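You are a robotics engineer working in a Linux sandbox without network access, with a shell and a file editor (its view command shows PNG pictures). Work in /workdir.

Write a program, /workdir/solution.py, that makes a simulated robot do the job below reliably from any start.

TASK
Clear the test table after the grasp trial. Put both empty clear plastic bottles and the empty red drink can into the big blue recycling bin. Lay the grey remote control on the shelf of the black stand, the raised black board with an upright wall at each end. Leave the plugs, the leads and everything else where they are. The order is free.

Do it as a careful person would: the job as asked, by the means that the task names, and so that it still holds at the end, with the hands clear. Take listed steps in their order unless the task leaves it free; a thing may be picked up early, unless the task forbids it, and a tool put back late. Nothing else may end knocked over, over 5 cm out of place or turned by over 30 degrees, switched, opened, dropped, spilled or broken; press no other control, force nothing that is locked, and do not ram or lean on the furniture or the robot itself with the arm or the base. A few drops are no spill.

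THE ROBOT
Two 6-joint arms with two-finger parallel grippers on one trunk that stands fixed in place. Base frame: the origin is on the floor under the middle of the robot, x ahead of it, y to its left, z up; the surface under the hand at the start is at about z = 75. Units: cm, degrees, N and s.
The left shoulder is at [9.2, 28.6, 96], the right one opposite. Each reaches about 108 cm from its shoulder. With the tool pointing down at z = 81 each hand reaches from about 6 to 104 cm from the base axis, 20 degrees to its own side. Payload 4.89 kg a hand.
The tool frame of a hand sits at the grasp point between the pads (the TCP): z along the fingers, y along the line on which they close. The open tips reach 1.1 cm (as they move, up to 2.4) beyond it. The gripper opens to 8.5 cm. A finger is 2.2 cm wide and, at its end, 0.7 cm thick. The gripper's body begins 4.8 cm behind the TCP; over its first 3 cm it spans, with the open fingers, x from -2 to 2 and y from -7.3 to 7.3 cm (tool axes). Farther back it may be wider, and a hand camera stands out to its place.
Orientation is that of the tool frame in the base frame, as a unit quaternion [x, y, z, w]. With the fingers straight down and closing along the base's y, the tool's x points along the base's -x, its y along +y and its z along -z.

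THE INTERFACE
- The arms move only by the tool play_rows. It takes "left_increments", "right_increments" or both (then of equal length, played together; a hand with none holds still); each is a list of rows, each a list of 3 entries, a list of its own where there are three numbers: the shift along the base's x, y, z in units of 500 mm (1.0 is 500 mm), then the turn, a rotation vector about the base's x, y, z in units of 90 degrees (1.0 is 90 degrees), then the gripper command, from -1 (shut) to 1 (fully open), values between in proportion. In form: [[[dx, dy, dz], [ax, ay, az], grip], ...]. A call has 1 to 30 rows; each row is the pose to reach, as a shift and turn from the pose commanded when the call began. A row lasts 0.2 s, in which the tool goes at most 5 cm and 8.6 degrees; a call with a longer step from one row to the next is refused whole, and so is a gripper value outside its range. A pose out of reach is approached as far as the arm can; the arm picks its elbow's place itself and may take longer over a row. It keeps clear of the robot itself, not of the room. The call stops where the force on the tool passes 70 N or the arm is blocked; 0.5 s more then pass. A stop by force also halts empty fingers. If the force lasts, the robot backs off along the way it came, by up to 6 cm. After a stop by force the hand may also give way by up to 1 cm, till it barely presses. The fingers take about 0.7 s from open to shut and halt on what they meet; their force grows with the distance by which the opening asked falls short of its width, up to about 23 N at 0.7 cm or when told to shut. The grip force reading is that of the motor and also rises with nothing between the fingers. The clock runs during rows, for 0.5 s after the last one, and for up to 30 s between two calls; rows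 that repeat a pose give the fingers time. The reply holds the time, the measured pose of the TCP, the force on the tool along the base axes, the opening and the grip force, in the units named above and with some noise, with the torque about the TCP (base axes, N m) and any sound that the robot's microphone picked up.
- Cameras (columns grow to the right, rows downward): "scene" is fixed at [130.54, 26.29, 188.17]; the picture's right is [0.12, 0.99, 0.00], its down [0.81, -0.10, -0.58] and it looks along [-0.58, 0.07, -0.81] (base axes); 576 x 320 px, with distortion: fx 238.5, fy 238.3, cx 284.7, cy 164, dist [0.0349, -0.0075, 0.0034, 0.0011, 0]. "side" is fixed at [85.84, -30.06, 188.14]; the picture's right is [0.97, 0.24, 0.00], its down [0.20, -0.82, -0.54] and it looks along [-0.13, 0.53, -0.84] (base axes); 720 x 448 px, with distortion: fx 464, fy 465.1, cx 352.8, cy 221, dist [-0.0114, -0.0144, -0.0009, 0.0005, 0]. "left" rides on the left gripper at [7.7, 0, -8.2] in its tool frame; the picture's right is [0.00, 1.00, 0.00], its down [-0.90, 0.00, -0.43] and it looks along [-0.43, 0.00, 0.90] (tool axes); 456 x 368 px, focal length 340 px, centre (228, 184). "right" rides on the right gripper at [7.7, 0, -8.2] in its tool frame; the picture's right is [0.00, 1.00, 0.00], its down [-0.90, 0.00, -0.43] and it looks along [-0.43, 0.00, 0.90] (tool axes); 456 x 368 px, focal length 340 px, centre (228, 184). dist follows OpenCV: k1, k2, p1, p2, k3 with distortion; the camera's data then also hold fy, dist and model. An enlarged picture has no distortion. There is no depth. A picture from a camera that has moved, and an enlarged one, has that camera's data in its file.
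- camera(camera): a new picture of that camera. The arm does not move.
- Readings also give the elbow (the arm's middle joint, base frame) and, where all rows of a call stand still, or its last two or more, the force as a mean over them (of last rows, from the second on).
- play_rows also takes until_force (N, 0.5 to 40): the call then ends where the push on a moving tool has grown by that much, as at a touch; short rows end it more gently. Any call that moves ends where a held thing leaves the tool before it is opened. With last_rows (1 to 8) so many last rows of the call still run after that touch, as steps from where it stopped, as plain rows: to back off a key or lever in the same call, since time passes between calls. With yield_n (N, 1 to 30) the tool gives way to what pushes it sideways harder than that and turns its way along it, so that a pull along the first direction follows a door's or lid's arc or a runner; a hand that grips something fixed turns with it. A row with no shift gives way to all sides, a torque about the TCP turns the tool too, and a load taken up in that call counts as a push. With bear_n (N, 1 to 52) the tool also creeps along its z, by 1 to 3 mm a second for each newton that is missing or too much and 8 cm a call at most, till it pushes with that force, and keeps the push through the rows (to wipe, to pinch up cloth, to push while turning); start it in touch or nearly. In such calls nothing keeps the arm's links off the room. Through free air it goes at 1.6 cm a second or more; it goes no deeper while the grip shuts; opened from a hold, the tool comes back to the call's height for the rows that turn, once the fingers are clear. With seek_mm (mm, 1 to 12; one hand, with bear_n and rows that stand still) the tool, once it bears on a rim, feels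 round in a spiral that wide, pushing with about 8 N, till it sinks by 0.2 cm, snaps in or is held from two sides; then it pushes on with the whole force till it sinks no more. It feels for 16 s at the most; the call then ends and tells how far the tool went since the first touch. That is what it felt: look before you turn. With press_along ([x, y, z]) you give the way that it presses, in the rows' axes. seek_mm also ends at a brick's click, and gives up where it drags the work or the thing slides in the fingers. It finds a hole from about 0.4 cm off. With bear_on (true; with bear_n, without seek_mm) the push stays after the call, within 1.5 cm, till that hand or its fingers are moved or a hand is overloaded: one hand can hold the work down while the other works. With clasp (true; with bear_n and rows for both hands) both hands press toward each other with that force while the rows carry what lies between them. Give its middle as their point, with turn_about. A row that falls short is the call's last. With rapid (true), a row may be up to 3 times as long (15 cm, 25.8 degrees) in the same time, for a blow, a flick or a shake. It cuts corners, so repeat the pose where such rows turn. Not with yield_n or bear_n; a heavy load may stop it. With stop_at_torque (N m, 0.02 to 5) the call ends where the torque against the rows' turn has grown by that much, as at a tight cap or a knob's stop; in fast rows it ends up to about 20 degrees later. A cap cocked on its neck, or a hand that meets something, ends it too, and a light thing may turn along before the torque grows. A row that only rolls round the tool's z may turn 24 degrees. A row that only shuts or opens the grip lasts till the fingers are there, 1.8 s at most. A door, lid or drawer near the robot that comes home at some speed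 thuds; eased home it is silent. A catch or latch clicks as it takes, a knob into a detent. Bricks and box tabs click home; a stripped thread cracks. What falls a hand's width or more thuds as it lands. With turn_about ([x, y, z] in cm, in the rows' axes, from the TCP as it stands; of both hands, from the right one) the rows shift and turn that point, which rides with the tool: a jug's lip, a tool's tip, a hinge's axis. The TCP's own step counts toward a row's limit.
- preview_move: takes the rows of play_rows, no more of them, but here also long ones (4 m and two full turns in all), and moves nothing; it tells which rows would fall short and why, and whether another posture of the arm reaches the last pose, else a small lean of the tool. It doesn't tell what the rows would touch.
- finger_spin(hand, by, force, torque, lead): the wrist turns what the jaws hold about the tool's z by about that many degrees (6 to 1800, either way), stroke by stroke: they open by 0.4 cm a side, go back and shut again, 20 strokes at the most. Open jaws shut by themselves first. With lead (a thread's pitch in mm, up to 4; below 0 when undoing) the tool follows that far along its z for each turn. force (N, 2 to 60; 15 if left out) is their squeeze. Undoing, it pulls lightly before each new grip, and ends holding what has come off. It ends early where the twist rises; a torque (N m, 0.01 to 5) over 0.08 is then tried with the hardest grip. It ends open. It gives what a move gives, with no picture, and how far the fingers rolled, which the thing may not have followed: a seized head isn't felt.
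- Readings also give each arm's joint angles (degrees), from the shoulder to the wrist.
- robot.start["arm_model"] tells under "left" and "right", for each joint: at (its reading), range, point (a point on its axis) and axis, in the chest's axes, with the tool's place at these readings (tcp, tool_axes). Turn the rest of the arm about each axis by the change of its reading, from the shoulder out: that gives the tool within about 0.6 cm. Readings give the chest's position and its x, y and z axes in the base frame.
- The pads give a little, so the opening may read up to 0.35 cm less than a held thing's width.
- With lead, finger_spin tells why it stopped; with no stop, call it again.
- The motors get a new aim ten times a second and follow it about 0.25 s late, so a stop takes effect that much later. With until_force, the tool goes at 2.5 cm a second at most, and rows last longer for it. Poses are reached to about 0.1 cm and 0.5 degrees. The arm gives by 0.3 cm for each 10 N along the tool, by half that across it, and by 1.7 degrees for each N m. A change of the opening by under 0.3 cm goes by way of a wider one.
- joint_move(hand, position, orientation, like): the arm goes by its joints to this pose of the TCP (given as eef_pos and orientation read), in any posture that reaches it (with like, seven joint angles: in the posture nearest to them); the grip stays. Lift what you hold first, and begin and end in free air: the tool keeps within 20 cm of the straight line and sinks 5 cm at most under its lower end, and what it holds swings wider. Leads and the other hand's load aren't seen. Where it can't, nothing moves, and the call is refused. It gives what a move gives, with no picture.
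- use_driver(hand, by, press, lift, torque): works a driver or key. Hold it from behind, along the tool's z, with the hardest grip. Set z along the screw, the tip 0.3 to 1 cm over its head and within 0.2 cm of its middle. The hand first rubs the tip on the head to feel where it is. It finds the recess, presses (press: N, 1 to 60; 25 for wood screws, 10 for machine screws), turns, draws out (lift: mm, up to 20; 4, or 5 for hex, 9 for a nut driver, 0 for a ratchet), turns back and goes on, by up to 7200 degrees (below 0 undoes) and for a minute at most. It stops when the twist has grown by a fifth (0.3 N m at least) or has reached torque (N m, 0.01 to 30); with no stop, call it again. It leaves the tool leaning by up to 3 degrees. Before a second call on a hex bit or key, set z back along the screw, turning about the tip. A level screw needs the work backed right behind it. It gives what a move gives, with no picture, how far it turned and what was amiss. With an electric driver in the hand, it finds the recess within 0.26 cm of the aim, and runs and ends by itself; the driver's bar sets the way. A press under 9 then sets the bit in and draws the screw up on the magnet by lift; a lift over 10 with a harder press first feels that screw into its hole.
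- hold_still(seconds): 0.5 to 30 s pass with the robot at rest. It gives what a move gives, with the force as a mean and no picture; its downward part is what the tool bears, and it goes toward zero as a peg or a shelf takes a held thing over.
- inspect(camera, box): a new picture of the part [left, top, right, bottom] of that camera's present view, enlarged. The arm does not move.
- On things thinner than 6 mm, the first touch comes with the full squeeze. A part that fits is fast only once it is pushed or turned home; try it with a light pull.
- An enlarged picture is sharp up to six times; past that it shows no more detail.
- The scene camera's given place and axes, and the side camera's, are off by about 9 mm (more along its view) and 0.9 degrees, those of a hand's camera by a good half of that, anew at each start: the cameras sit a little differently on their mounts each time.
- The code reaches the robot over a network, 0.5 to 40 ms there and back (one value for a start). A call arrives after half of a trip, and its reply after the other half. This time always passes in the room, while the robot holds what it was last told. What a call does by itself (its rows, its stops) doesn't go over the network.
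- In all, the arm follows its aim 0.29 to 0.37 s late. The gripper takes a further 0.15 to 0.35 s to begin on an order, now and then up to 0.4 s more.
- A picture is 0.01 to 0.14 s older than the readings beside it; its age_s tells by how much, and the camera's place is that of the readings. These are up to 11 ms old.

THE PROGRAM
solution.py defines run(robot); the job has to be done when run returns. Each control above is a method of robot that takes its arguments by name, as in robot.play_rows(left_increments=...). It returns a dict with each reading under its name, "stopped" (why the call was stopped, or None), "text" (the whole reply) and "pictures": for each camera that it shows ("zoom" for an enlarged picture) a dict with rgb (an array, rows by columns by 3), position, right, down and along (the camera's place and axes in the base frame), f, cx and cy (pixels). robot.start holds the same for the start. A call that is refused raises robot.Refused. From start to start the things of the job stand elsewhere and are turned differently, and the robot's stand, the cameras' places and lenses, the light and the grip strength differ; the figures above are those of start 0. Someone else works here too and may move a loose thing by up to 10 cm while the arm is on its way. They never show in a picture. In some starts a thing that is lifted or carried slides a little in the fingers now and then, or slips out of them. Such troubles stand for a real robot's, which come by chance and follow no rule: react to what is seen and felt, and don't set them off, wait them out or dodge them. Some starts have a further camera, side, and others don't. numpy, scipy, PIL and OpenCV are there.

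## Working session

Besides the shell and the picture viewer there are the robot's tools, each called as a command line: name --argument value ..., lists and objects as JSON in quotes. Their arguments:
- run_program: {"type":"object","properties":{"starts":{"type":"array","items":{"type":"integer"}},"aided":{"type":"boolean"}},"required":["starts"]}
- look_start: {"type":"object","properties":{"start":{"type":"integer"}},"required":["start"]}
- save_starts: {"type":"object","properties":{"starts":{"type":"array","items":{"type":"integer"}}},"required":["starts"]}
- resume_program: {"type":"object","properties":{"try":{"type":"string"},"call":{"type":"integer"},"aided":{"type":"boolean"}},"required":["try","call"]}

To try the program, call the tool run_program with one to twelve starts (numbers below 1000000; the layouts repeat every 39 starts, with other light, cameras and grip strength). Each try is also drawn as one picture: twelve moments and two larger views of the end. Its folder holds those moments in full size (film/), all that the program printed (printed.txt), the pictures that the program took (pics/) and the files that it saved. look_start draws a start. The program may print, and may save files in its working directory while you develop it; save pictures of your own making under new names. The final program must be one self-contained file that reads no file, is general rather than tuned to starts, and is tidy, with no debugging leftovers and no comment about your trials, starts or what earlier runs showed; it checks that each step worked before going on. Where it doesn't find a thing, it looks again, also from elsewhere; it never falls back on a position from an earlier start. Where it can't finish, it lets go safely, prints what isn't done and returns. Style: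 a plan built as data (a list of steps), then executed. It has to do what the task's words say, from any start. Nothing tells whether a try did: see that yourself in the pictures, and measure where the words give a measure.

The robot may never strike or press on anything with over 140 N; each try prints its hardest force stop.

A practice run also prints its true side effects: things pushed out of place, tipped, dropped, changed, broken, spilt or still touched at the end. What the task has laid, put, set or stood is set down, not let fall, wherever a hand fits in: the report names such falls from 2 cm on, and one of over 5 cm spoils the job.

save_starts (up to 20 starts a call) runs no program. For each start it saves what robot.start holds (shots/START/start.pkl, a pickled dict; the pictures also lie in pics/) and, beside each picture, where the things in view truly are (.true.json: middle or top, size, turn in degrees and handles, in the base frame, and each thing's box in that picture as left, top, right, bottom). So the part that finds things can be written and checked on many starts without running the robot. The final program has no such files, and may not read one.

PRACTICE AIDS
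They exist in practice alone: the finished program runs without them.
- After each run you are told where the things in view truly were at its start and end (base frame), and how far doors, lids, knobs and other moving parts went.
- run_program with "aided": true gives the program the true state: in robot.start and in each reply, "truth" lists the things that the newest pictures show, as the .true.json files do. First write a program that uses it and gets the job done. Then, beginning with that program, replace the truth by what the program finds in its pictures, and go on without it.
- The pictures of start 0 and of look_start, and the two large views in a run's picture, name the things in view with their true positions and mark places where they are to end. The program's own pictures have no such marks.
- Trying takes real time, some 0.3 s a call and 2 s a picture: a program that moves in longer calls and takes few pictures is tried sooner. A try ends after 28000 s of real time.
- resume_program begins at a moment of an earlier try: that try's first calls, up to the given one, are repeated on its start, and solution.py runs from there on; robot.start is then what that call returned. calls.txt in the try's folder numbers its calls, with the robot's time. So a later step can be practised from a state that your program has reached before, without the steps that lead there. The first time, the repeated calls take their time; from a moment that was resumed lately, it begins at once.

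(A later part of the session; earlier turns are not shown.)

View /workdir/my/m.png

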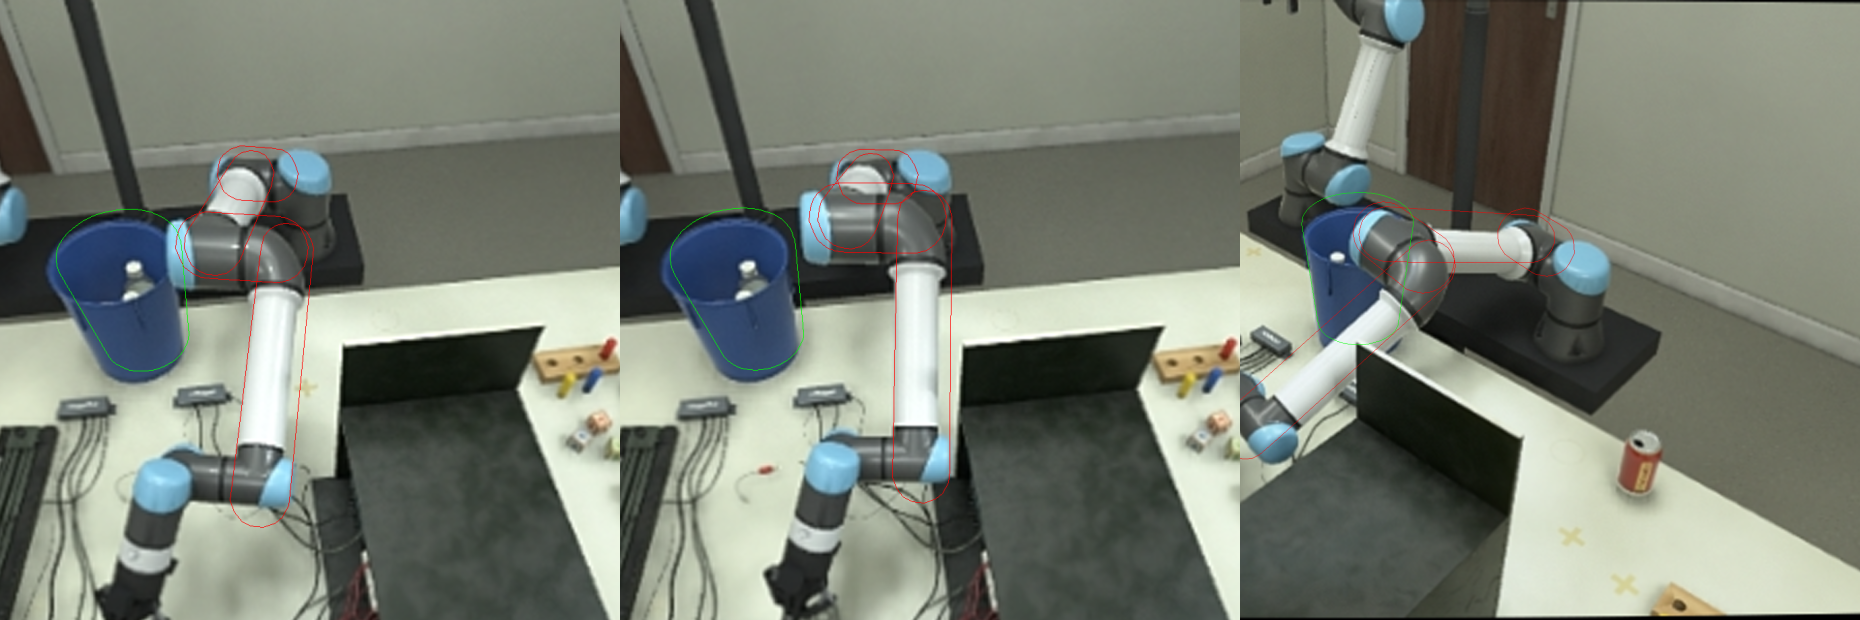

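```bash
cd /workdir; cat mk.sh; wc -l src/*.py my/*.py; cat src/a_kin.py src/b_world.py
```

```text
#!/bin/bash
cd /workdir; cat src/[a-y]_*.py $1 > solution.py; python -c "import solution"
   151 src/a_kin.py
   240 src/b_world.py
   104 src/c_body.py
   340 src/d_grasp.py
   124 src/e_view.py
   164 src/f_find.py
   243 src/h_work.py
    41 src/z_probe.py
  1366 my/_sol.py
    28 my/data.py
    40 my/ev.py
    27 my/lib.py
     6 my/logs.py
    11 my/mont.py
    22 my/sweep.py
    22 my/sweep2.py
    24 my/t1.py
    16 my/t10.py
    20 my/t11.py
    14 my/t12.py
    20 my/t13.py
    32 my/t14.py
    13 my/t15.py
    13 my/t16.py
    14 my/t17.py
    16 my/t18.py
    22 my/t2.py
    24 my/t3.py
    17 my/t4.py
    21 my/t5.py
    20 my/t6.py
    13 my/t7.py
    33 my/t8.py
    18 my/t9.py
    20 my/top.py
    20 my/wire.py
    69 my/z_aided.py
    68 my/z_aided_keep.py
     6 my/z_bin.py
    40 my/z_common.py
    42 my/z_feel.py
    30 my/z_feel2.py
     8 my/z_grip.py
     9 my/z_look.py
    38 my/z_run.py
  3629 total
import itertools
from dataclasses import dataclass, field, replace
from functools import partial

import cv2
import numpy as np
from scipy.optimize import least_squares, minimize
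from scipy.spatial.transform import Rotation

# ---------------------------------------------------------------- geometry (cm, degrees, N)

X, Y, Z = np.eye(3)


def unit(v):
    return v / np.maximum(np.linalg.norm(v, axis=-1, keepdims=True), 1e-9)


def dot(a, b):
    return (a * b).sum(-1)


def level(heading):
    """The level unit vector with this heading."""
    a = np.radians(heading)
    return np.stack([np.cos(a), np.sin(a), np.zeros_like(a)], -1)


def frame(origin, x, z):
    """4x4 poses from origins and x and z axes."""
    origin, x, z = np.broadcast_arrays(np.asarray(origin, float), x, z)
    pose = np.zeros(origin.shape[:-1] + (4, 4))
    pose[..., :3, :] = np.stack([x, np.cross(z, x), z, origin], -1)
    pose[..., 3, 3] = 1
    return pose


def turned(rotation_vector):
    pose = np.eye(4)
    pose[:3, :3] = Rotation.from_rotvec(rotation_vector, degrees=True).as_matrix()
    return pose


def shifted(pose, by):
    by = np.asarray(by, float)
    pose = np.array(np.broadcast_to(pose, np.broadcast_shapes(pose.shape[:-2], by.shape[:-1]) + (4, 4)))
    pose[..., :3, 3] += by
    return pose


def place_points(pose, points):
    return points @ np.swapaxes(pose[..., :3, :3], -1, -2) + pose[..., None, :3, 3]


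def grid(*values):
    """All combinations of the values, one array for each."""
    return np.array(list(itertools.product(*values)), float).T


# ---------------------------------------------------------------- the arms

HANDS = {"left": np.array([1.0, -1, 1]), "right": np.array([1.0, 1, 1])}  # the left arm mirrors the right
SHOULDER = np.array([6.0, -42.0, 96.0])
UPPER_ARM, FOREARM, SIDE_STEP, WRIST_STEP, TOOL_LENGTH = 42.5, 39.2, 13.4, 10.0, 24.2
JOINT_LOW = np.array([-120, -70, 7, -60, 22, -170.0])
JOINT_HIGH = np.array([120, 108, 160, 215, 158, 170.0])
FULL_OPENING = 8.5


def other(hand):
    return "left" if hand == "right" else "right"


def arm_chain(hand, joints):
    """The joint centres, the axis of the pitch joints and the tool's pose."""
    pan, lift, bend, pitch, swing, roll = (np.radians(joints[..., i, None]) for i in range(6))
    out = np.cos(pan) * X + np.sin(pan) * Y
    side = np.cross(Z, out)
    elbow = SHOULDER + UPPER_ARM * (np.sin(lift) * out + np.cos(lift) * Z)
    wrist = elbow + FOREARM * (np.sin(lift + bend) * out + np.cos(lift + bend) * Z)
    dip = lift + bend - pitch
    link = np.cos(dip) * out - np.sin(dip) * Z
    knuckle = wrist + SIDE_STEP * side + WRIST_STEP * link
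    z = np.cos(swing) * side - np.sin(swing) * (np.sin(dip) * out + np.cos(dip) * Z)
    x = -np.cos(roll) * link - np.sin(roll) * np.cross(z, link)
    m = HANDS[hand]
    tool = frame((knuckle + TOOL_LENGTH * z) * m, x * m, z * m)
    return (SHOULDER + 0 * elbow) * m, elbow * m, wrist * m, knuckle * m, side * m, tool


def tool_pose(hand, joints):
    return arm_chain(hand, joints)[-1]


def solve_joints(hand, pose):
    """Elbow-up joint angles for tool poses; NaN where there are none."""
    x, z, tcp = (pose[..., :3, i] * HANDS[hand] for i in (0, 2, 3))
    knuckle = tcp - TOOL_LENGTH * z - SHOULDER
    with np.errstate(invalid="ignore", divide="ignore"):
        pan = np.arctan2(knuckle[..., 1], knuckle[..., 0]) - np.arcsin(
            SIDE_STEP / np.hypot(knuckle[..., 0], knuckle[..., 1]))
        out = level(np.degrees(pan))
        swing = np.arccos(dot(z, np.cross(Z, out)))
        dip = np.arctan2(-dot(z, out), -z[..., 2])
        link = np.cos(dip)[..., None] * out - np.sin(dip)[..., None] * Z
        wrist = knuckle - WRIST_STEP * link
        reach, rise = dot(wrist, out), wrist[..., 2]
        bend = np.arccos((reach ** 2 + rise ** 2 - UPPER_ARM ** 2 - FOREARM ** 2) / (2 * UPPER_ARM * FOREARM))
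        lift = np.arctan2(reach, rise) - np.arctan2(FOREARM * np.sin(bend), UPPER_ARM + FOREARM * np.cos(bend))
        roll = np.arctan2(-dot(x, np.cross(z, link)), -dot(x, link))
    joints = np.degrees(np.stack([pan, lift, bend, lift + bend - dip, swing, roll], -1))
    return np.where(allowed(joints)[..., None], joints, np.nan)


def allowed(joints):
    """Within the joints' ranges and away from the postures in which the arm cannot follow a path."""
    lift, bend, pitch = (np.radians(joints[..., i]) for i in (1, 2, 3))
    ahead = UPPER_ARM * np.sin(lift) + FOREARM * np.sin(lift + bend) + WRIST_STEP * np.cos(lift + bend - pitch)
    return ((joints >= JOINT_LOW) & (joints <= JOINT_HIGH)).all(-1) & (ahead > 8)


def tip_reach(opening):
    """How far the fingertips lie beyond the TCP; they swing forward as they shut."""
    return np.sqrt(5.75 ** 2 - (opening / 2 - 0.55) ** 2) - 3.3


def hand_balls(opening):
    """Balls (x, y, z, radius) in the tool frame that cover the gripper and its camera."""
    half, tip = opening / 2, tip_reach(opening)
    balls = [(0, 0, -17.5, 4.2), (0, 0, -14, 4.2), (0, 0, -11, 4.2), (0, 0, -8.8, 3.9), (0, 0, -6.8, 2.2),
             (8.3, 0, -9.4, 2.2), (5.5, 0, -11, 1.4)]
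    for s in (-1, 1):
        balls += [(-4.6, s, -8.2, 1.7), (-4.6, s, -11, 1.7), (0, s * 3.2, -7, 2.2),
                  (0, s * (4.6 + 0.1 * opening), -7 + 0.25 * (FULL_OPENING - opening), 2.0),
                  (0, s * (half + 1.6), tip - 5.4, 1.7)]
        balls += [(x, s * (half + 0.35), tip - back, 0.45) for x in (-0.7, 0.7) for back in (0.4, 1.6, 3)]
    return np.array(balls)


def arm_balls(hand, joints):
    """Centres and radii of balls that cover the arm's links, and the tool's pose."""
    shoulder, elbow, wrist, knuckle, side, tool = arm_chain(hand, joints)
    links = [(shoulder + 9 * side, shoulder + 15.8 * side, 6.0, 2),
             (shoulder + 13.8 * side, elbow + 13.8 * side, 5.2, 13),
             (elbow + 2.7 * side, elbow + 14.7 * side, 5.8, 4),
             (elbow + 0.7 * side, wrist + 0.7 * side + 4.2 * unit(wrist - elbow), 4.7, 11),
             (wrist - 1.3 * side, wrist + 12.7 * side, 4.2, 5),
             (wrist + SIDE_STEP * side, knuckle, 4.3, 4),
             (knuckle - 2 * tool[..., :3, 2], knuckle + 3 * tool[..., :3, 2], 4.2, 2)]
    centres = [a[..., None, :] + np.linspace(0, 1, n)[:, None] * (b - a)[..., None, :] for a, b, _, n in links]
    return np.concatenate(centres, -2), np.concatenate([[r] * n for _, _, r, n in links]), tool


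# ---------------------------------------------------------------- the things and the room

TABLE = 75.0
BIN_HEIGHT, BIN_RIM, BIN_FOOT, BIN_FLOOR = 27.0, 12.0, 9.5, TABLE + 0.4
SHELF_HEIGHT, SHELF_LENGTH, SHELF_WIDTH, WALL_HEIGHT, WALL_THICKNESS = 25.6, 51.6, 30.0, 40.6, 1.2

# A thing's frame lies in its middle, with x along its length (toward the cap or the lid).
# Outlines give the radius, or the remote's half width, along x.
OUTLINES = {
    "bottle": np.array([(-10.15, 2.7), (-9.4, 3.2), (3.8, 3.2), (5.6, 2.6), (7.4, 1.4), (8.4, 1.4), (8.5, 1.55),
                        (10.15, 1.55)]),
    "can": np.array([(-6.1, 2.6), (-5.3, 3.3), (4.6, 3.3), (5.8, 2.7), (6.1, 2.7)]),
    "remote": np.array([(-9.2, 1.0), (-8.5, 2.0), (-7.5, 2.5), (-6.5, 2.65), (6.5, 2.65), (7.5, 2.5), (8.5, 2.0),
                        (9.2, 1.0)]),
}
REMOTE_THICKNESS = 1.9
BALLS = {
    "bottle": np.array([(x, 0, 0, 3.3) for x in (-7.2, -4.5, -2, 0.5, 3.2)] + [(6.5, 0, 0, 2.1), (8.9, 0, 0, 1.6)]),
    "can": np.array([(x, 0, 0, 3.4) for x in (-3, -1, 1, 3)]),
    "remote": np.array([(x, y, 0, 1.05) for x in np.linspace(-8.1, 8.1, 7) for y in (-1.6, 1.6)]),
}

# Boxes (x from, to, y from, to, height from, to) to keep out of, measured from the foot of the stand's middle.
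FURNITURE = np.array([
    (-27.1, -25.7, -15.2, 15.2, 0, 40.8),   # the stand's near wall
    (25.7, 27.1, -15.2, 15.2, 0, 40.8),     # its far wall
    (-27, 27, -15.2, 15.2, 0, 25.6),        # its shelf and what is under it
    (-27, 27, -21, -15, 0, 2),              # its base plate
    (-8, 27, -19, -15, 0, 9),               # the leads that hang out of it
    (-8, 27, -22, -15, 0, 5),
    (-21, 100, -126, -68, 35, 41),          # the raised desk
    (-8, 30, -130, -73, 0, 41),             # its struts
    (-20, 5, -90, -74, 15, 41),
    (5, 20, -74, -65, 20, 42),              # the leads that hang from it
    (-46, 15, -131, -71, 0, 10),            # the rails and the box under it
    (-47, -31, -128, -102, 0, 20),          # the stop button
    (26, 41, -59, -43, 0, 100),             # the pole
    (2, 41, -65, -40, 80, 120),             # its lamp
    (24, 35, -82, -22, 0, 5),               # its rail
    (31, 80, -50, 0, 0, 40),                # the computer
    (-52.5, -46, -47, -33.5, 0, 3),         # the two junction boxes
    (-52.5, -46, -71.5, -58, 0, 3),
    (-52.5, -39, 33, 54, 0, 10),            # the toys and the turntable
    (-35, 12, 32, 82, 0, 8),
    (-42, -6, 49, 82, 0, 6),
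    (-18, -4, 60, 74, 0, 36),
], float)
# Parts of the table without leads, measured in the same way.
BARE_SPOTS = np.array([*itertools.product((-62,), range(-64, 33, 8)), *itertools.product((-53, -44), range(-8, 25, 8))], float)
# The robot's own plate, shoulders and mast, in the base frame (heights from the table).
TRUNK = np.array([(-16, 17.5, -56, 56, -10, 5), (-1.5, 13.5, -49.5, -34.5, 0, 15), (-1.5, 13.5, 34.5, 49.5, 0, 15),
                  (-13, -5, -4, 4, 0, 80), (-17, 2, -12, 12, 70, 92)], float)
UNSEEN = np.array([(60, 200, -200, 200, 0, 43), (25, 60, -200, 200, 0, 15)], float)  # before the stand is found
PARKED = np.array([-5, -25, 60, 35, 90, 0.0])
ARM_MARGIN, HAND_MARGIN, SELF_MARGIN = 1.0, 0.5, 2.5


@dataclass(eq=False)
class Thing:
    kind: str
    pose: np.ndarray

    @property
    def middle(self):
        return self.pose[:3, 3]

    @property
    def axis(self):
        return self.pose[:3, 0]

    @property
    def standing(self):
        return abs(self.axis[2]) > 0.7


def box_distance(points, boxes):
    nearest = np.full(points.shape[:-1], np.inf, points.dtype)
    x, y, z = (np.ascontiguousarray(points[..., i]) for i in range(3))
    for x0, x1, y0, y1, z0, z1 in boxes.tolist():
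        a, b, c = np.maximum(x0 - x, x - x1), np.maximum(y0 - y, y - y1), np.maximum(z0 - z, z - z1)
        outside = np.sqrt(np.maximum(a, 0) ** 2 + np.maximum(b, 0) ** 2 + np.maximum(c, 0) ** 2)
        nearest = np.minimum(nearest, outside + np.minimum(np.maximum(np.maximum(a, b), c), 0))
    return nearest


def ball_distance(points, centres, radii):
    squares = dot(points, points)[..., None] - 2 * points @ np.swapaxes(centres, -1, -2)
    return (np.sqrt(np.maximum(squares + dot(centres, centres)[..., None, :], 0)) - radii).min(-1)


def bin_distance(points, spot):
    """Distance from the wall of the bin that stands at this spot."""
    radius, height = np.hypot(points[..., 0] - spot[0], points[..., 1] - spot[1]), points[..., 2] - TABLE
    on_wall = np.clip(height, 0, BIN_HEIGHT - 0.3)
    wall = BIN_FOOT + 0.4 + (BIN_RIM - BIN_FOOT - 0.8) * on_wall / BIN_HEIGHT
    return np.hypot(radius - wall, height - on_wall) - 0.45


@dataclass
class World:
    """What is known of the room."""
    stand: np.ndarray = None
    bin: np.ndarray = None
    things: list = field(default_factory=list)
    joints: dict = field(default_factory=lambda: dict.fromkeys(HANDS, PARKED))

    def without(self, thing):
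        return replace(self, things=[t for t in self.things if t is not thing])

    def in_bin(self, thing):
        return np.linalg.norm(thing.middle[:2] - self.bin) < BIN_FOOT

    def from_stand(self, point):
        return (point - self.stand[:3, 3]) @ self.stand[:3, :3]

    def on_table(self, point):
        x, y, _ = self.from_stand(point)
        return -84 < x < 40 and -128 < y < 90

    def over_shelf(self, point, border):
        x, y, _ = self.from_stand(point)
        return abs(x) < SHELF_LENGTH / 2 - border and abs(y) < SHELF_WIDTH / 2 - border

    def on_shelf(self, thing):
        return thing.middle[2] > TABLE + SHELF_HEIGHT and self.over_shelf(thing.middle, 3)

    def in_place(self, thing):
        return self.on_shelf(thing) if thing.kind == "remote" else self.in_bin(thing)

    def with_bin_at(self, spot):
        by = np.r_[spot - self.bin, 0]
        things = [Thing(t.kind, shifted(t.pose, by)) if self.in_bin(t) else t for t in self.things]
        return replace(self, bin=spot, things=things)

    def distance(self, points):
        """Distance from the furniture, the bin and the loose things."""
        if self.stand is None:
            nearest = box_distance(points - TABLE * Z, UNSEEN)
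        else:
            nearest = box_distance(place_points(np.linalg.inv(self.stand), points).astype(np.float32), FURNITURE)
        if self.bin is not None:
            nearest = np.minimum(nearest, bin_distance(points, self.bin))
        for thing in self.things:
            balls = BALLS[thing.kind]
            nearest = np.minimum(nearest, ball_distance(points, place_points(thing.pose, balls[:, :3]), balls[:, 3]))
        return nearest

    def clearance(self, hand, joints, opening=FULL_OPENING, load=None):
        """The room to spare in each posture, beyond the margins. load: balls in the tool frame."""
        joints = np.asarray(joints, float)
        spare = np.full(joints.shape[:-1], -99.0)
        valid = allowed(joints)
        if valid.any():
            parts = np.array_split(joints[valid], valid.sum() // 400 + 1)
            spare[valid] = np.concatenate([self._clearance(hand, part, opening, load) for part in parts])
        return spare

    def _clearance(self, hand, joints, opening, load):
        links, link_radii, tool = arm_balls(hand, joints)
        balls = hand_balls(opening)
        margins = np.where(balls[:, 3] < 1, 0, HAND_MARGIN)  # the fingertips may come close
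        if load is not None:
            balls, margins = np.vstack([balls, load]), np.r_[margins, np.zeros(len(load))]
        gripper = place_points(tool, balls[:, :3])
        points, radii = np.concatenate([links, gripper], 1), np.r_[link_radii, balls[:, 3]]
        room = np.minimum(self.distance(points), points[..., 2] - TABLE) - radii
        room -= np.r_[np.full(len(link_radii), ARM_MARGIN), margins]
        idle, idle_radii, idle_tool = arm_balls(other(hand), self.joints[other(hand)])
        idle = np.vstack([idle, place_points(idle_tool, np.array([(0, 0, -14.0), (0, 0, -5)]))])
        to_idle = ball_distance(points, idle, np.r_[idle_radii, 10, 9]) - radii - 2 * SELF_MARGIN
        near = len(link_radii) - 14  # the shoulder, the upper arm, the elbow and the forearm
        to_own = ball_distance(gripper, links[:, :near], link_radii[:near]) - balls[:, 3] - SELF_MARGIN
        to_trunk = box_distance((points[:, 6:] - TABLE * Z).astype(np.float32), TRUNK) - radii[6:] - SELF_MARGIN
        return np.concatenate([room, to_idle, to_own, to_trunk], 1).min(1)


# ---------------------------------------------------------------- paths

SWEEP = np.array([1.5, 1.5, 1.0, 0.6, 0.5, 0.3])  # cm that the hand or its load moves for a degree of each joint


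def joint_line(a, b, step=1.5):
    return np.linspace(a, b, int(np.linalg.norm((b - a) * SWEEP) / step) + 2)


def find_path(start, goal, clearance, rng):
    """Joint waypoints from start to goal with room to spare all along, or None."""
    ends = clearance(np.array([start, goal]))
    if ends[1] < -0.5:
        return None
    for margin in (4.0, 2.0, 0.5):
        def free(a, b):
            line = joint_line(a, b)
            # the wanted margin fades toward ends that have less
            ramps = [end - 0.3 + 0.15 * np.maximum(np.linalg.norm((line - q) * SWEEP, axis=1) - 3, 0)
                     for end, q in zip(ends, (start, goal))]
            return (clearance(line) >= np.minimum(margin, np.minimum(*ramps))).all()

        path = [start, goal] if free(start, goal) else grow_trees(start, goal, free, rng)
        if path:
            return shorten(path, free, rng)
    return None


def grow_trees(start, goal, free, rng):
    """Random trees from both ends, until they meet."""
    trees = [[[start]], [[goal]]]
    for turn in range(250):
        grown, facing = trees[turn % 2], trees[1 - turn % 2]
        aim = start + rng.random() * (goal - start) + rng.normal(0, 10 + turn / 6, 6) - (0, 12, 0, 0, 0, 0)
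        aim = np.clip(aim, JOINT_LOW, JOINT_HIGH)
        branch = min(grown, key=lambda b: np.linalg.norm((b[-1] - aim) * SWEEP))
        node = branch[-1] + (aim - branch[-1]) * min(1, 25 / np.linalg.norm((aim - branch[-1]) * SWEEP))
        if free(branch[-1], node):
            grown.append(branch + [node])
            mate = min(facing, key=lambda b: np.linalg.norm((b[-1] - node) * SWEEP))
            if free(node, mate[-1]):
                path = grown[-1] + mate[::-1]
                return path[::-1] if turn % 2 else path
    return None


def shorten(path, free, rng):
    """Drops the waypoints that are not needed and draws the others toward the straight line."""
    for _ in range(12):
        i = 1
        while i < len(path) - 1:
            before, here, after = path[i - 1:i + 2]
            if free(before, after):
                del path[i]
                continue
            lengths = [np.linalg.norm((q - here) * SWEEP) for q in (before, after)]
            straight = before + (after - before) * lengths[0] / sum(lengths)
            nearer = here + (straight - here) * rng.random(6) * 0.7
            if free(before, nearer) and free(nearer, after):
                path[i] = nearer
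            i += 1
    return path
```

```bash
cd /workdir; cat src/c_body.py src/d_grasp.py
```

```text
# ---------------------------------------------------------------- driving the robot

GRIP_STIFFNESS = 28.0  # N for each cm by which the asked opening falls short of a thing's width


class Trouble(Exception):
    """A step did not work as planned."""


def pose_line(a, b, shares):
    """The poses that lie these shares of the way from a to b."""
    turn = Rotation.from_matrix(b[:3, :3] @ a[:3, :3].T).as_rotvec()
    poses = shifted(a, np.outer(shares, b[:3, 3] - a[:3, 3]))
    poses[:, :3, :3] = Rotation.from_rotvec(np.outer(shares, turn)).as_matrix() @ a[:3, :3]
    return poses


def steps_of(poses):
    """The shift and the turn from each pose to the next."""
    turns = Rotation.from_matrix(poses[1:, :3, :3] @ np.swapaxes(poses[:-1, :3, :3], 1, 2))
    return np.linalg.norm(np.diff(poses[:, :3, 3], axis=0), axis=1), np.degrees(turns.magnitude())


def eased(rows):
    """Shares of a way of so many full-speed rows, with a soft start and end."""
    speeds = np.r_[0.35, 0.7, np.ones(max(int(np.ceil(rows - 2.1)), 0)), 0.7, 0.35] if rows > 1 else np.ones(2)
    return np.cumsum(speeds) / speeds.sum()


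class Body:
    """The robot's readings and moves, in poses and joint angles."""

    def __init__(self, robot):
        self.robot, self.readings = robot, dict(robot.start)
        self.grip = {hand: FULL_OPENING for hand in HANDS}

    def pose(self, hand):
        pose = np.eye(4)
        pose[:3, :3] = Rotation.from_quat(self.readings[hand + "_orientation"]).as_matrix()
        pose[:3, 3] = self.readings[hand + "_eef_pos"]
        return pose

    def joints(self, hand):
        return np.delete(np.array(self.readings[hand + "_joint angles"], float), 2)

    def opening(self, hand):
        return self.readings[hand + "_opening"]

    def force(self, hand, seconds=0.5):
        self.readings.update(self.robot.hold_still(seconds=seconds))
        return np.array(self.readings[hand + "_mean force"])

    def play(self, hand, poses, **options):
        """Goes through the poses, one for each row. Returns why it was stopped, or None."""
        for first in range(0, len(poses), 30):
            here, part = self.pose(hand), poses[first:first + 30]
            shifts = (part[:, :3, 3] - here[:3, 3]) / 50
            turns = Rotation.from_matrix(part[:, :3, :3] @ here[:3, :3].T).as_rotvec(degrees=True) / 90
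            grip = 2 * self.grip[hand] / FULL_OPENING - 1
            rows = [[shift.tolist(), turn.tolist(), grip] for shift, turn in zip(shifts, turns)]
            try:
                self.readings.update(self.robot.play_rows(**{hand + "_increments": rows}, **options))
            except self.robot.Refused as refusal:
                raise Trouble(f"a move was refused: {refusal}") from refusal
            if self.readings["stopped"]:
                return self.readings["stopped"]
        return None

    def glide(self, hand, goal, step=2.5, **options):
        """A straight move of the tool, by at most step cm in a row."""
        shift, turn = steps_of(np.array([self.pose(hand), goal]))
        return self.play(hand, pose_line(self.pose(hand), goal, eased(max(shift[0] / step, turn[0] / 6))), **options)

    def follow(self, hand, path):
        """A move through joint waypoints."""
        rows = []
        for a, b in zip(path, path[1:]):
            line = joint_line(a, b, 0.5)
            shifts, turns = steps_of(tool_pose(hand, line))
            effort = np.r_[0, np.cumsum(np.maximum.reduce([shifts / 4, turns / 7, np.abs(np.diff(line, axis=0)).max(1) / 8]))]
            shares = np.interp(eased(effort[-1]) * effort[-1], effort, np.linspace(0, 1, len(line)))
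            rows.append(tool_pose(hand, a + np.outer(shares, b - a)))
        return self.play(hand, np.concatenate(rows + [rows[-1][-1:]] * 2))

    def set_grip(self, hand, opening):
        if opening != self.grip[hand]:
            self.grip[hand] = float(opening)
            self.play(hand, np.array([self.pose(hand)] * 2))

    def squeeze(self, hand, width, force):
        """Closes on a thing of about this width with about this force. Tells whether something is held."""
        asked = width - force / GRIP_STIFFNESS
        while asked > max(width - 1.3, 0):
            self.set_grip(hand, asked)
            missing = force - self.readings[hand + "_finger_force"]
            if missing < 0.25 * force:
                return self.opening(hand) < width + 0.6
            asked -= max(missing / GRIP_STIFFNESS, 0.08)
        return False

    def holds(self, hand):
        return self.readings[hand + "_finger_force"] > 2


# ---------------------------------------------------------------- choosing grasps and places

CAP = 9.1    # from a bottle's middle to the middle of its cap
GOOD = 2.0   # the score of a transfer with room to spare


@dataclass
class Grasp:
    """One way to take a thing."""
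    held: np.ndarray    # the thing's pose in the tool frame
    width: float        # between the pads when they hold it
    opening: float      # on the way there
    cost: float
    tools: np.ndarray   # the tool poses that give this grasp


@dataclass
class Reach:
    """A straight way in, from a hover pose to the goal, and back."""
    hand: str
    hover: np.ndarray
    goal: np.ndarray
    opening: float
    score: float


def tilted_tool(point, along, tilt, flip):
    """A tool that closes across the level direction along, its wrist tilted over toward that side."""
    c, s = np.cos(np.radians(tilt)), np.sin(np.radians(tilt))
    return frame(point, flip * (s * Z - c * along), -c * Z - s * along)


def grasps_of(thing):
    """The ways in which a thing can be taken as it lies or stands."""
    grasps = []

    def add(tools, width, opening, cost):
        tools = tools.reshape(-1, 4, 4)
        grasps.append(Grasp(np.linalg.inv(tools[0]) @ thing.pose, width, opening, cost, tools))

    for flip in (1, -1):
        if thing.standing:
            point, width = (CAP + 0.6, 3.1) if thing.kind == "bottle" else (4.2, 6.6)
            for tilt in (0, 12, 24, 32)[flip < 0:]:
                tools = tilted_tool(thing.middle + point * Z, level(np.arange(0, 360, 15.0)), tilt, flip)
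                add(tools, width, FULL_OPENING, tilt / 40)
        elif thing.kind == "remote":
            for offset, tilt in grid(np.arange(-5.4, 5.5, 1.8), np.arange(-48, 49, 8)).T:
                tool = tilted_tool(thing.middle + offset * thing.axis, thing.axis, tilt, flip)
                tool = shifted(tool, -(tip_reach(5.3) - 0.5) * tool[:3, 2])
                low = tool[2, 3] + tip_reach(5.3) * tool[2, 2] - 1.1 * abs(tool[2, 0])
                tool = shifted(tool, (thing.middle[2] - REMOTE_THICKNESS / 2 + 0.3 - low) * Z)
                add(tool, 5.3, FULL_OPENING, (offset / 4) ** 2 + abs(tilt) / 60)
        else:
            holds = [(CAP, 3.1, 0), (1.5, 6.4, 1)] if thing.kind == "bottle" else [(2, 6.6, 0), (-2, 6.6, 0)]
            for (point, width, cost), tilt in itertools.product(holds, (56, 50, 44, 38, 28, 15, 0)):
                tool = tilted_tool(thing.middle + point * thing.axis, np.sign(point) * thing.axis, tilt, flip)
                add(shifted(tool, -0.8 * tool[:3, 2]), width, min(width + 4, FULL_OPENING), cost + tilt / 100)
    return grasps


def load_of(kind, held):
    """The held thing's balls in the tool frame."""
    return np.c_[place_points(held, BALLS[kind][:, :3]), BALLS[kind][:, 3]]


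def best_reach(world, hand, goals, ways_out, opening, load=None, costs=0.0, enough=1.2):
    """Of the goals with their straight ways out, the one with the most room and the least cost."""
    hovers = shifted(goals, ways_out)
    shares = np.array([0, 0.08, 0.2, 0.35, 0.5, 0.75, 1])
    joints = solve_joints(hand, shifted(goals[:, None], shares[:, None] * (hovers - goals)[:, None, :3, 3]))
    joints[np.abs(np.diff(joints, axis=1)).max((1, 2)) > 45] = np.nan
    costs = costs + np.maximum(22 - joints[..., 2].min(1), 0) / 10 + np.abs(joints[:, 0, 5]) / 400
    order = np.flatnonzero(np.isfinite(costs))
    order, best = order[np.argsort(costs[order])], None
    for first in range(0, len(order), 200):
        some = order[first:first + 200]
        if best and 2 * enough - costs[some[0]] <= best.score:
            break
        room = np.full(len(some), float(enough))
        for i in range(len(shares)):
            fits = room > 0
            spare = world.clearance(hand, joints[some[fits], i], opening, load)
            room[fits] = np.minimum(room[fits], np.where(spare > 0, spare + 0.3 * shares[i], spare))
        scores = np.where(room > 0, 2 * room - costs[some], -np.inf)
        if scores.max() > (best.score if best else -np.inf):
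            i = some[scores.argmax()]
            best = Reach(hand, hovers[i], goals[i], opening, scores.max())
    return best


def reach_to_pick(world, hand, thing, grasp):
    ways_out = 9 * unit(Z - grasp.tools[:, :3, 2])
    return best_reach(world.without(thing), hand, grasp.tools, ways_out, grasp.opening)


def resting(kind, held, feet, turn):
    """The poses of a held thing that is set down on these points: the remote flat, the others upright."""
    if kind == "remote":
        return frame(feet + REMOTE_THICKNESS / 2 * Z, level(turn), Z * -np.sign(held[2, 2]))
    up = Z if kind == "bottle" else Z * -np.sign(held[2, 0])
    return frame(feet + OUTLINES[kind][-1, 0] * Z, up, level(turn))


def best_place(world, hand, kind, held, opening, poses, way_out, costs=0.0):
    """The best Reach that brings the held thing to one of these poses. way_out: so far up and so far back."""
    goals = poses @ np.linalg.inv(held)
    load = load_of(kind, shifted(held, 1.5 * goals[0, 2, :3]))  # raised, since it is meant to touch what is under it
    return best_reach(world, hand, goals, way_out[0] * Z - way_out[1] * goals[:, :3, 2], opening, load, costs)


def reach_into_bin(world, hand, kind, held, width, tried=()):
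    """Where to stand a bottle or the can in the bin: near the wall, which leaves room for the others."""
    ring, bearing, turn = grid((5.0, 4.2), np.arange(0, 360, 15), np.arange(0, 360, 15))
    feet = np.r_[world.bin, BIN_FLOOR] + ring[:, None] * level(bearing)
    costs = 5.0 - ring
    for thing in filter(world.in_bin, world.things):
        costs = costs + np.abs(np.linalg.norm((feet - thing.middle)[:, :2], axis=1) - 8.7) / 2
    for point in tried:
        costs = costs + np.maximum(7 - np.linalg.norm((feet - point)[:, :2], axis=1), 0)
    poses = resting(kind, held, feet, turn)
    return best_place(world, hand, kind, held, min(width + 2, FULL_OPENING), poses, (BIN_HEIGHT + 3, 0), costs)


def reach_onto_shelf(world, hand, kind, held, width, tried=()):
    """Where to lay the remote, all of it well inside the shelf's edges."""
    x, y, turn = grid(np.arange(-20, 13, 2.5), np.arange(-10, 11, 2.5), np.arange(0, 360, 12))
    poses = resting(kind, held, np.c_[x, y, np.full(len(x), SHELF_HEIGHT)], turn)
    corners = np.abs(place_points(poses, BALLS[kind][:, :3])).max(1) + 1.05
    border = np.minimum(SHELF_LENGTH / 2 - corners[:, 0], SHELF_WIDTH / 2 - corners[:, 1])
    poses, costs = world.stand @ poses[border > 2], np.maximum(6 - border[border > 2], 0) / 3
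    for point in tried:
        costs = costs + np.maximum(7 - np.linalg.norm(poses[:, :2, 3] - point[:2], axis=1), 0)
    return best_place(world, hand, kind, held, FULL_OPENING, poses, (5, 3), costs)


def reach_onto_table(world, hand, kind, held, width, spot, tried=()):
    """How to set a thing down on this spot of the table."""
    poses = resting(kind, held, np.r_[spot, TABLE], np.arange(0, 360, 10.0))
    return best_place(world, hand, kind, held, FULL_OPENING, poses, (5, 6))


DESTINATIONS = {"bottle": reach_into_bin, "can": reach_into_bin, "remote": reach_onto_shelf}


@dataclass
class Transfer:
    """Taking a thing and setting it down."""
    grasp: Grasp
    pick: Reach
    place: Reach
    destination: callable  # finds the place anew when something has changed

    @property
    def score(self):
        return self.pick.score - self.grasp.cost + self.place.score


def plan_picks(world, thing):
    """The (grasp, reach) pairs with which the thing can be taken, the best first."""
    picks = [(grasp, reach_to_pick(world, hand, thing, grasp)) for grasp in grasps_of(thing) for hand in HANDS]
    return sorted(((g, p) for g, p in picks if p), key=lambda gp: gp[0].cost - gp[1].score)[:40]


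def plan_transfer(world, thing, picks, destination):
    best = None
    for grasp, pick in picks:
        if best and pick.score - grasp.cost + 2.0 <= best.score:
            break
        place = destination(world.without(thing), pick.hand, thing.kind, grasp.held, grasp.width)
        if place and (best is None or Transfer(grasp, pick, place, destination).score > best.score):
            best = Transfer(grasp, pick, place, destination)
    return best


def plan_delivery(world, thing):
    return plan_transfer(world, thing, plan_picks(world, thing), DESTINATIONS[thing.kind])


def plan_relay(world, thing, picks):
    """A transfer to a bare spot of the table from which the thing is easy to deliver, or None."""
    spots = place_points(world.stand, np.c_[BARE_SPOTS, np.zeros(len(BARE_SPOTS))])
    rest = world.without(thing)
    spots = spots[rest.distance(spots + 6 * Z) > (13 if thing.kind == "remote" else 9)]
    ways = np.linalg.norm(spots - thing.middle, axis=1) + 0.5 * np.linalg.norm(spots[:, :2] - world.bin, axis=1)
    for spot in spots[np.argsort(ways)]:
        relay = plan_transfer(world, thing, picks[:12], partial(reach_onto_table, spot=spot[:2]))
        if relay and relay.score > min(GOOD, picks[0][1].score - picks[0][0].cost + 1):
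            onward = plan_delivery(rest, Thing(thing.kind, relay.place.goal @ relay.grasp.held))
            if onward and onward.score > GOOD:
                return relay
    return None


@dataclass
class Swing:
    """A pull with the shut fingertips that swings one end of the remote toward the robot."""
    reach: Reach
    stroke: np.ndarray
    outcome: np.ndarray  # the remote's likely pose after it


def plan_swing(world, remote, toward):
    """How to hook the far side of the remote near one end and draw that end toward this shoulder."""
    away = np.cross(Z, remote.axis)
    away *= np.sign(away @ (remote.middle - toward))
    turn, tilt, low, along = grid(np.arange(-72, 73, 8), (15, 25, 33, 40, 46), (0.5,), (6.0, 6.7, 7.3))
    lean = level(np.degrees(np.arctan2(-away[1], -away[0])) + turn)
    finger = np.array([(x, y, tip_reach(0) - back) for x in (-1.1, 1.1) for y in (-0.7, 0.7) for back in np.arange(0, 3, 0.1)])
    options = []
    for end, flip, hand in itertools.product((1, -1), (1, -1), HANDS):
        tools = tilted_tool(np.zeros(3), lean, tilt[:, None], flip)
        points = place_points(tools, finger)
        rise = low - points[..., 2].min(1)
        nearest = np.where(points[..., 2] + rise[:, None] < REMOTE_THICKNESS, points @ away, np.inf).min(1)
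        sideways = OUTLINES["remote"][:, 1].max() + 0.55 - nearest
        tip = end * along - tip_reach(0) * tools[:, :3, 2] @ remote.axis
        goals = shifted(tools, remote.middle + np.outer(tip, remote.axis) + np.outer(sideways, away)
                        + np.outer(rise - REMOTE_THICKNESS / 2, Z))
        pivot = remote.middle - 6 * end * remote.axis
        spin = turned(42 * np.cross(away, end * remote.axis))
        outcome = shifted(spin @ shifted(remote.pose, -pivot), pivot)
        stroke = (outcome - remote.pose)[:3] @ (6.5 * end, 0, 0, 1) - 0.55 * away
        costs = abs(turn) / 45 + tilt / 60 + 2 * low + along / 2
        for share in (0.5, 1):
            after = solve_joints(hand, shifted(goals, share * stroke))
            raised = solve_joints(hand, shifted(goals, share * stroke + 6 * Z))
            fits = np.minimum(*(world.without(remote).clearance(hand, q, 0) for q in (after, raised))) > 0.2
            costs = np.where(fits, costs, np.inf)
        ways_out = 7 * unit(Z - 0.3 * tools[:, :3, 2] * (1, 1, 0))
        reach = best_reach(world.without(remote), hand, goals, ways_out, 0, costs=costs)
        if reach:
            gain = np.linalg.norm(remote.middle - toward) - np.linalg.norm(place_points(outcome, np.array([[6.0 * end, 0, 0]])) - toward)
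            options.append((reach.score + gain / 2, Swing(reach, stroke, outcome)))
    return max(options, key=lambda option: option[0])[1] if options else None


def plan_job(world, thing):
    """A Transfer that delivers the thing, else a Transfer or Swing that prepares that, else None."""
    picks = plan_picks(world, thing)
    direct = plan_transfer(world, thing, picks, DESTINATIONS[thing.kind])
    if direct and direct.score > GOOD:
        return direct
    if thing.kind == "remote":
        shoulders = [SHOULDER * mirror for mirror in HANDS.values()]
        toward = min(shoulders, key=lambda s: np.linalg.norm(s - thing.middle))
        swing = plan_swing(world, thing, toward)
        onward = swing and plan_delivery(world.without(thing), Thing("remote", swing.outcome))
        if onward and (not direct or onward.score > direct.score + 1.5):
            return swing
        if direct:
            return direct
    return picks and plan_relay(world, thing, picks) or direct


LANE = 32.0  # the bin is carried along the table's near edge, with its middle at this x


def bin_route(start, end):
    """Corners of the bin's way from one spot to another."""
    corners = [start, np.array([LANE, start[1]]), np.array([LANE, end[1]]), end]
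    return corners if abs(end[1] - start[1]) > 6 else [start, end]


def plan_bin_move(world, spot):
    """The Reach for pinching the bin's rim and carrying it to this spot, or None."""
    route = bin_route(world.bin, spot)
    stations = np.concatenate([np.linspace(a, b, int(np.linalg.norm(b - a) / 4) + 2) for a, b in zip(route, route[1:])])
    outside = replace(world, things=[t for t in world.things if not world.in_bin(t)])
    ring = np.concatenate([(BIN_FOOT + 0.6 + 2 * h / BIN_HEIGHT) * level(np.arange(0, 360, 10.0)) + (TABLE + h) * Z for h in (1, 10, 26)])
    rooms = [replace(outside, bin=None).distance(ring + np.r_[station, 0]).min() for station in stations]
    if min(rooms) < min(1.0, rooms[0] - 0.1, rooms[-1] - 0.1) or rooms[-1] < 0:
        return None
    bearing, flip = grid(np.arange(0, 360, 15), (1, -1))
    down = unit(-Z - 0.08 * level(bearing))
    tools = frame(np.r_[world.bin, TABLE + BIN_HEIGHT - 0.8] + (BIN_RIM - 0.55) * level(bearing),
                  flip[:, None] * level(bearing + 90), down)
    best = None
    for hand in HANDS:
        moved = [shifted(tools, np.r_[station - world.bin, 0]) for station in stations]
        joints = np.array([solve_joints(hand, poses) for poses in moved + [shifted(moved[-1], 7 * Z)]])
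        room = np.min([replace(outside, bin=station).clearance(hand, q, 5)
                       for station, q in zip([*stations, spot], joints)], 0)
        smooth = np.abs(np.diff(joints, axis=0)).max((0, 2)) < 40
        costs = np.where(smooth & (room > 0), np.maximum(1 - room, 0) + np.abs(np.cos(np.radians(bearing))) / 2, np.inf)
        reach = best_reach(outside, hand, tools, 7 * Z, 5, costs=costs)
        if reach and (best is None or reach.score > best.score):
            best = reach
    return best


def plan_bin_return(world, home):
    """The spot at or just before the bin's own place to which it can be brought back, and the Reach for that."""
    for spot in home - np.outer((0, 1, 2), (1, 0)):
        reach = plan_bin_move(world, spot)
        if reach:
            return spot, reach
    return None


def find_bin_spot(world, thing, home):
    """A spot for the bin that frees the way for this thing and from which it can be brought back, or None."""
    for shift in (26, -26, 34, -34, 18, -18, 44, -44):
        spot = np.array([LANE, world.bin[1] - shift * np.sign(world.bin[1])])
        trial = world.with_bin_at(spot)
        if plan_bin_move(world, spot) and plan_bin_return(trial, home) and plan_job(trial, thing):
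            return spot
    return None


CAMERA = frame((7.7, 0, -8.2), Y, unit(np.array([-0.4304, 0, 0.9027])))  # in the tool frame: x right, z along its view


def plan_view(world, postures, point, distance, tilt, avoid=()):
    """The hand and the tool pose that show the point from about this distance and tilt, unlike the views to avoid."""
    far, lean, heading, roll = grid((1, 1.3, 1.7), range(0, 61, 12), range(0, 360, 24), range(0, 360, 30))
    along = np.sin(np.radians(lean))[:, None] * level(heading) - np.cos(np.radians(lean))[:, None] * Z
    right = unit(np.cross(along, level(roll)))
    eyes = point - (distance * far)[:, None] * along
    sights = eyes[:, None] + np.linspace(0.1, 0.9, 16)[:, None] * (point - eyes)[:, None]
    others = replace(world, things=[t for t in world.things if np.linalg.norm(t.middle - point) > 4])
    hidden = (others.distance(sights) < 1.2).any(1)
    costs = np.abs(lean - tilt) + 60 * (far - 1) + 200 * hidden
    costs += sum(30 * (along @ seen[:3, 2] > 0.9) + 30 * (right @ seen[:3, 0] > 0.35) for seen in avoid)
    tools = frame(eyes, right, along) @ np.linalg.inv(CAMERA)
    best, least = None, np.inf
    for hand, posture in postures.items():
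        joints = solve_joints(hand, tools)
        total = costs + 0.1 * np.linalg.norm((joints - posture) * SWEEP, axis=1) - 10 * (np.abs(posture - PARKED).max() > 3)
        total += np.maximum(25 - joints[:, 2], 0)
        order = np.argsort(total)[:np.isfinite(total).sum()]
        for some in np.array_split(order, len(order) // 150 + 1):
            free = some[world.clearance(hand, joints[some]) > 2]
            if len(free):
                if total[free[0]] < least:
                    best, least = (hand, tools[free[0]]), total[free[0]]
                break
    return best
```

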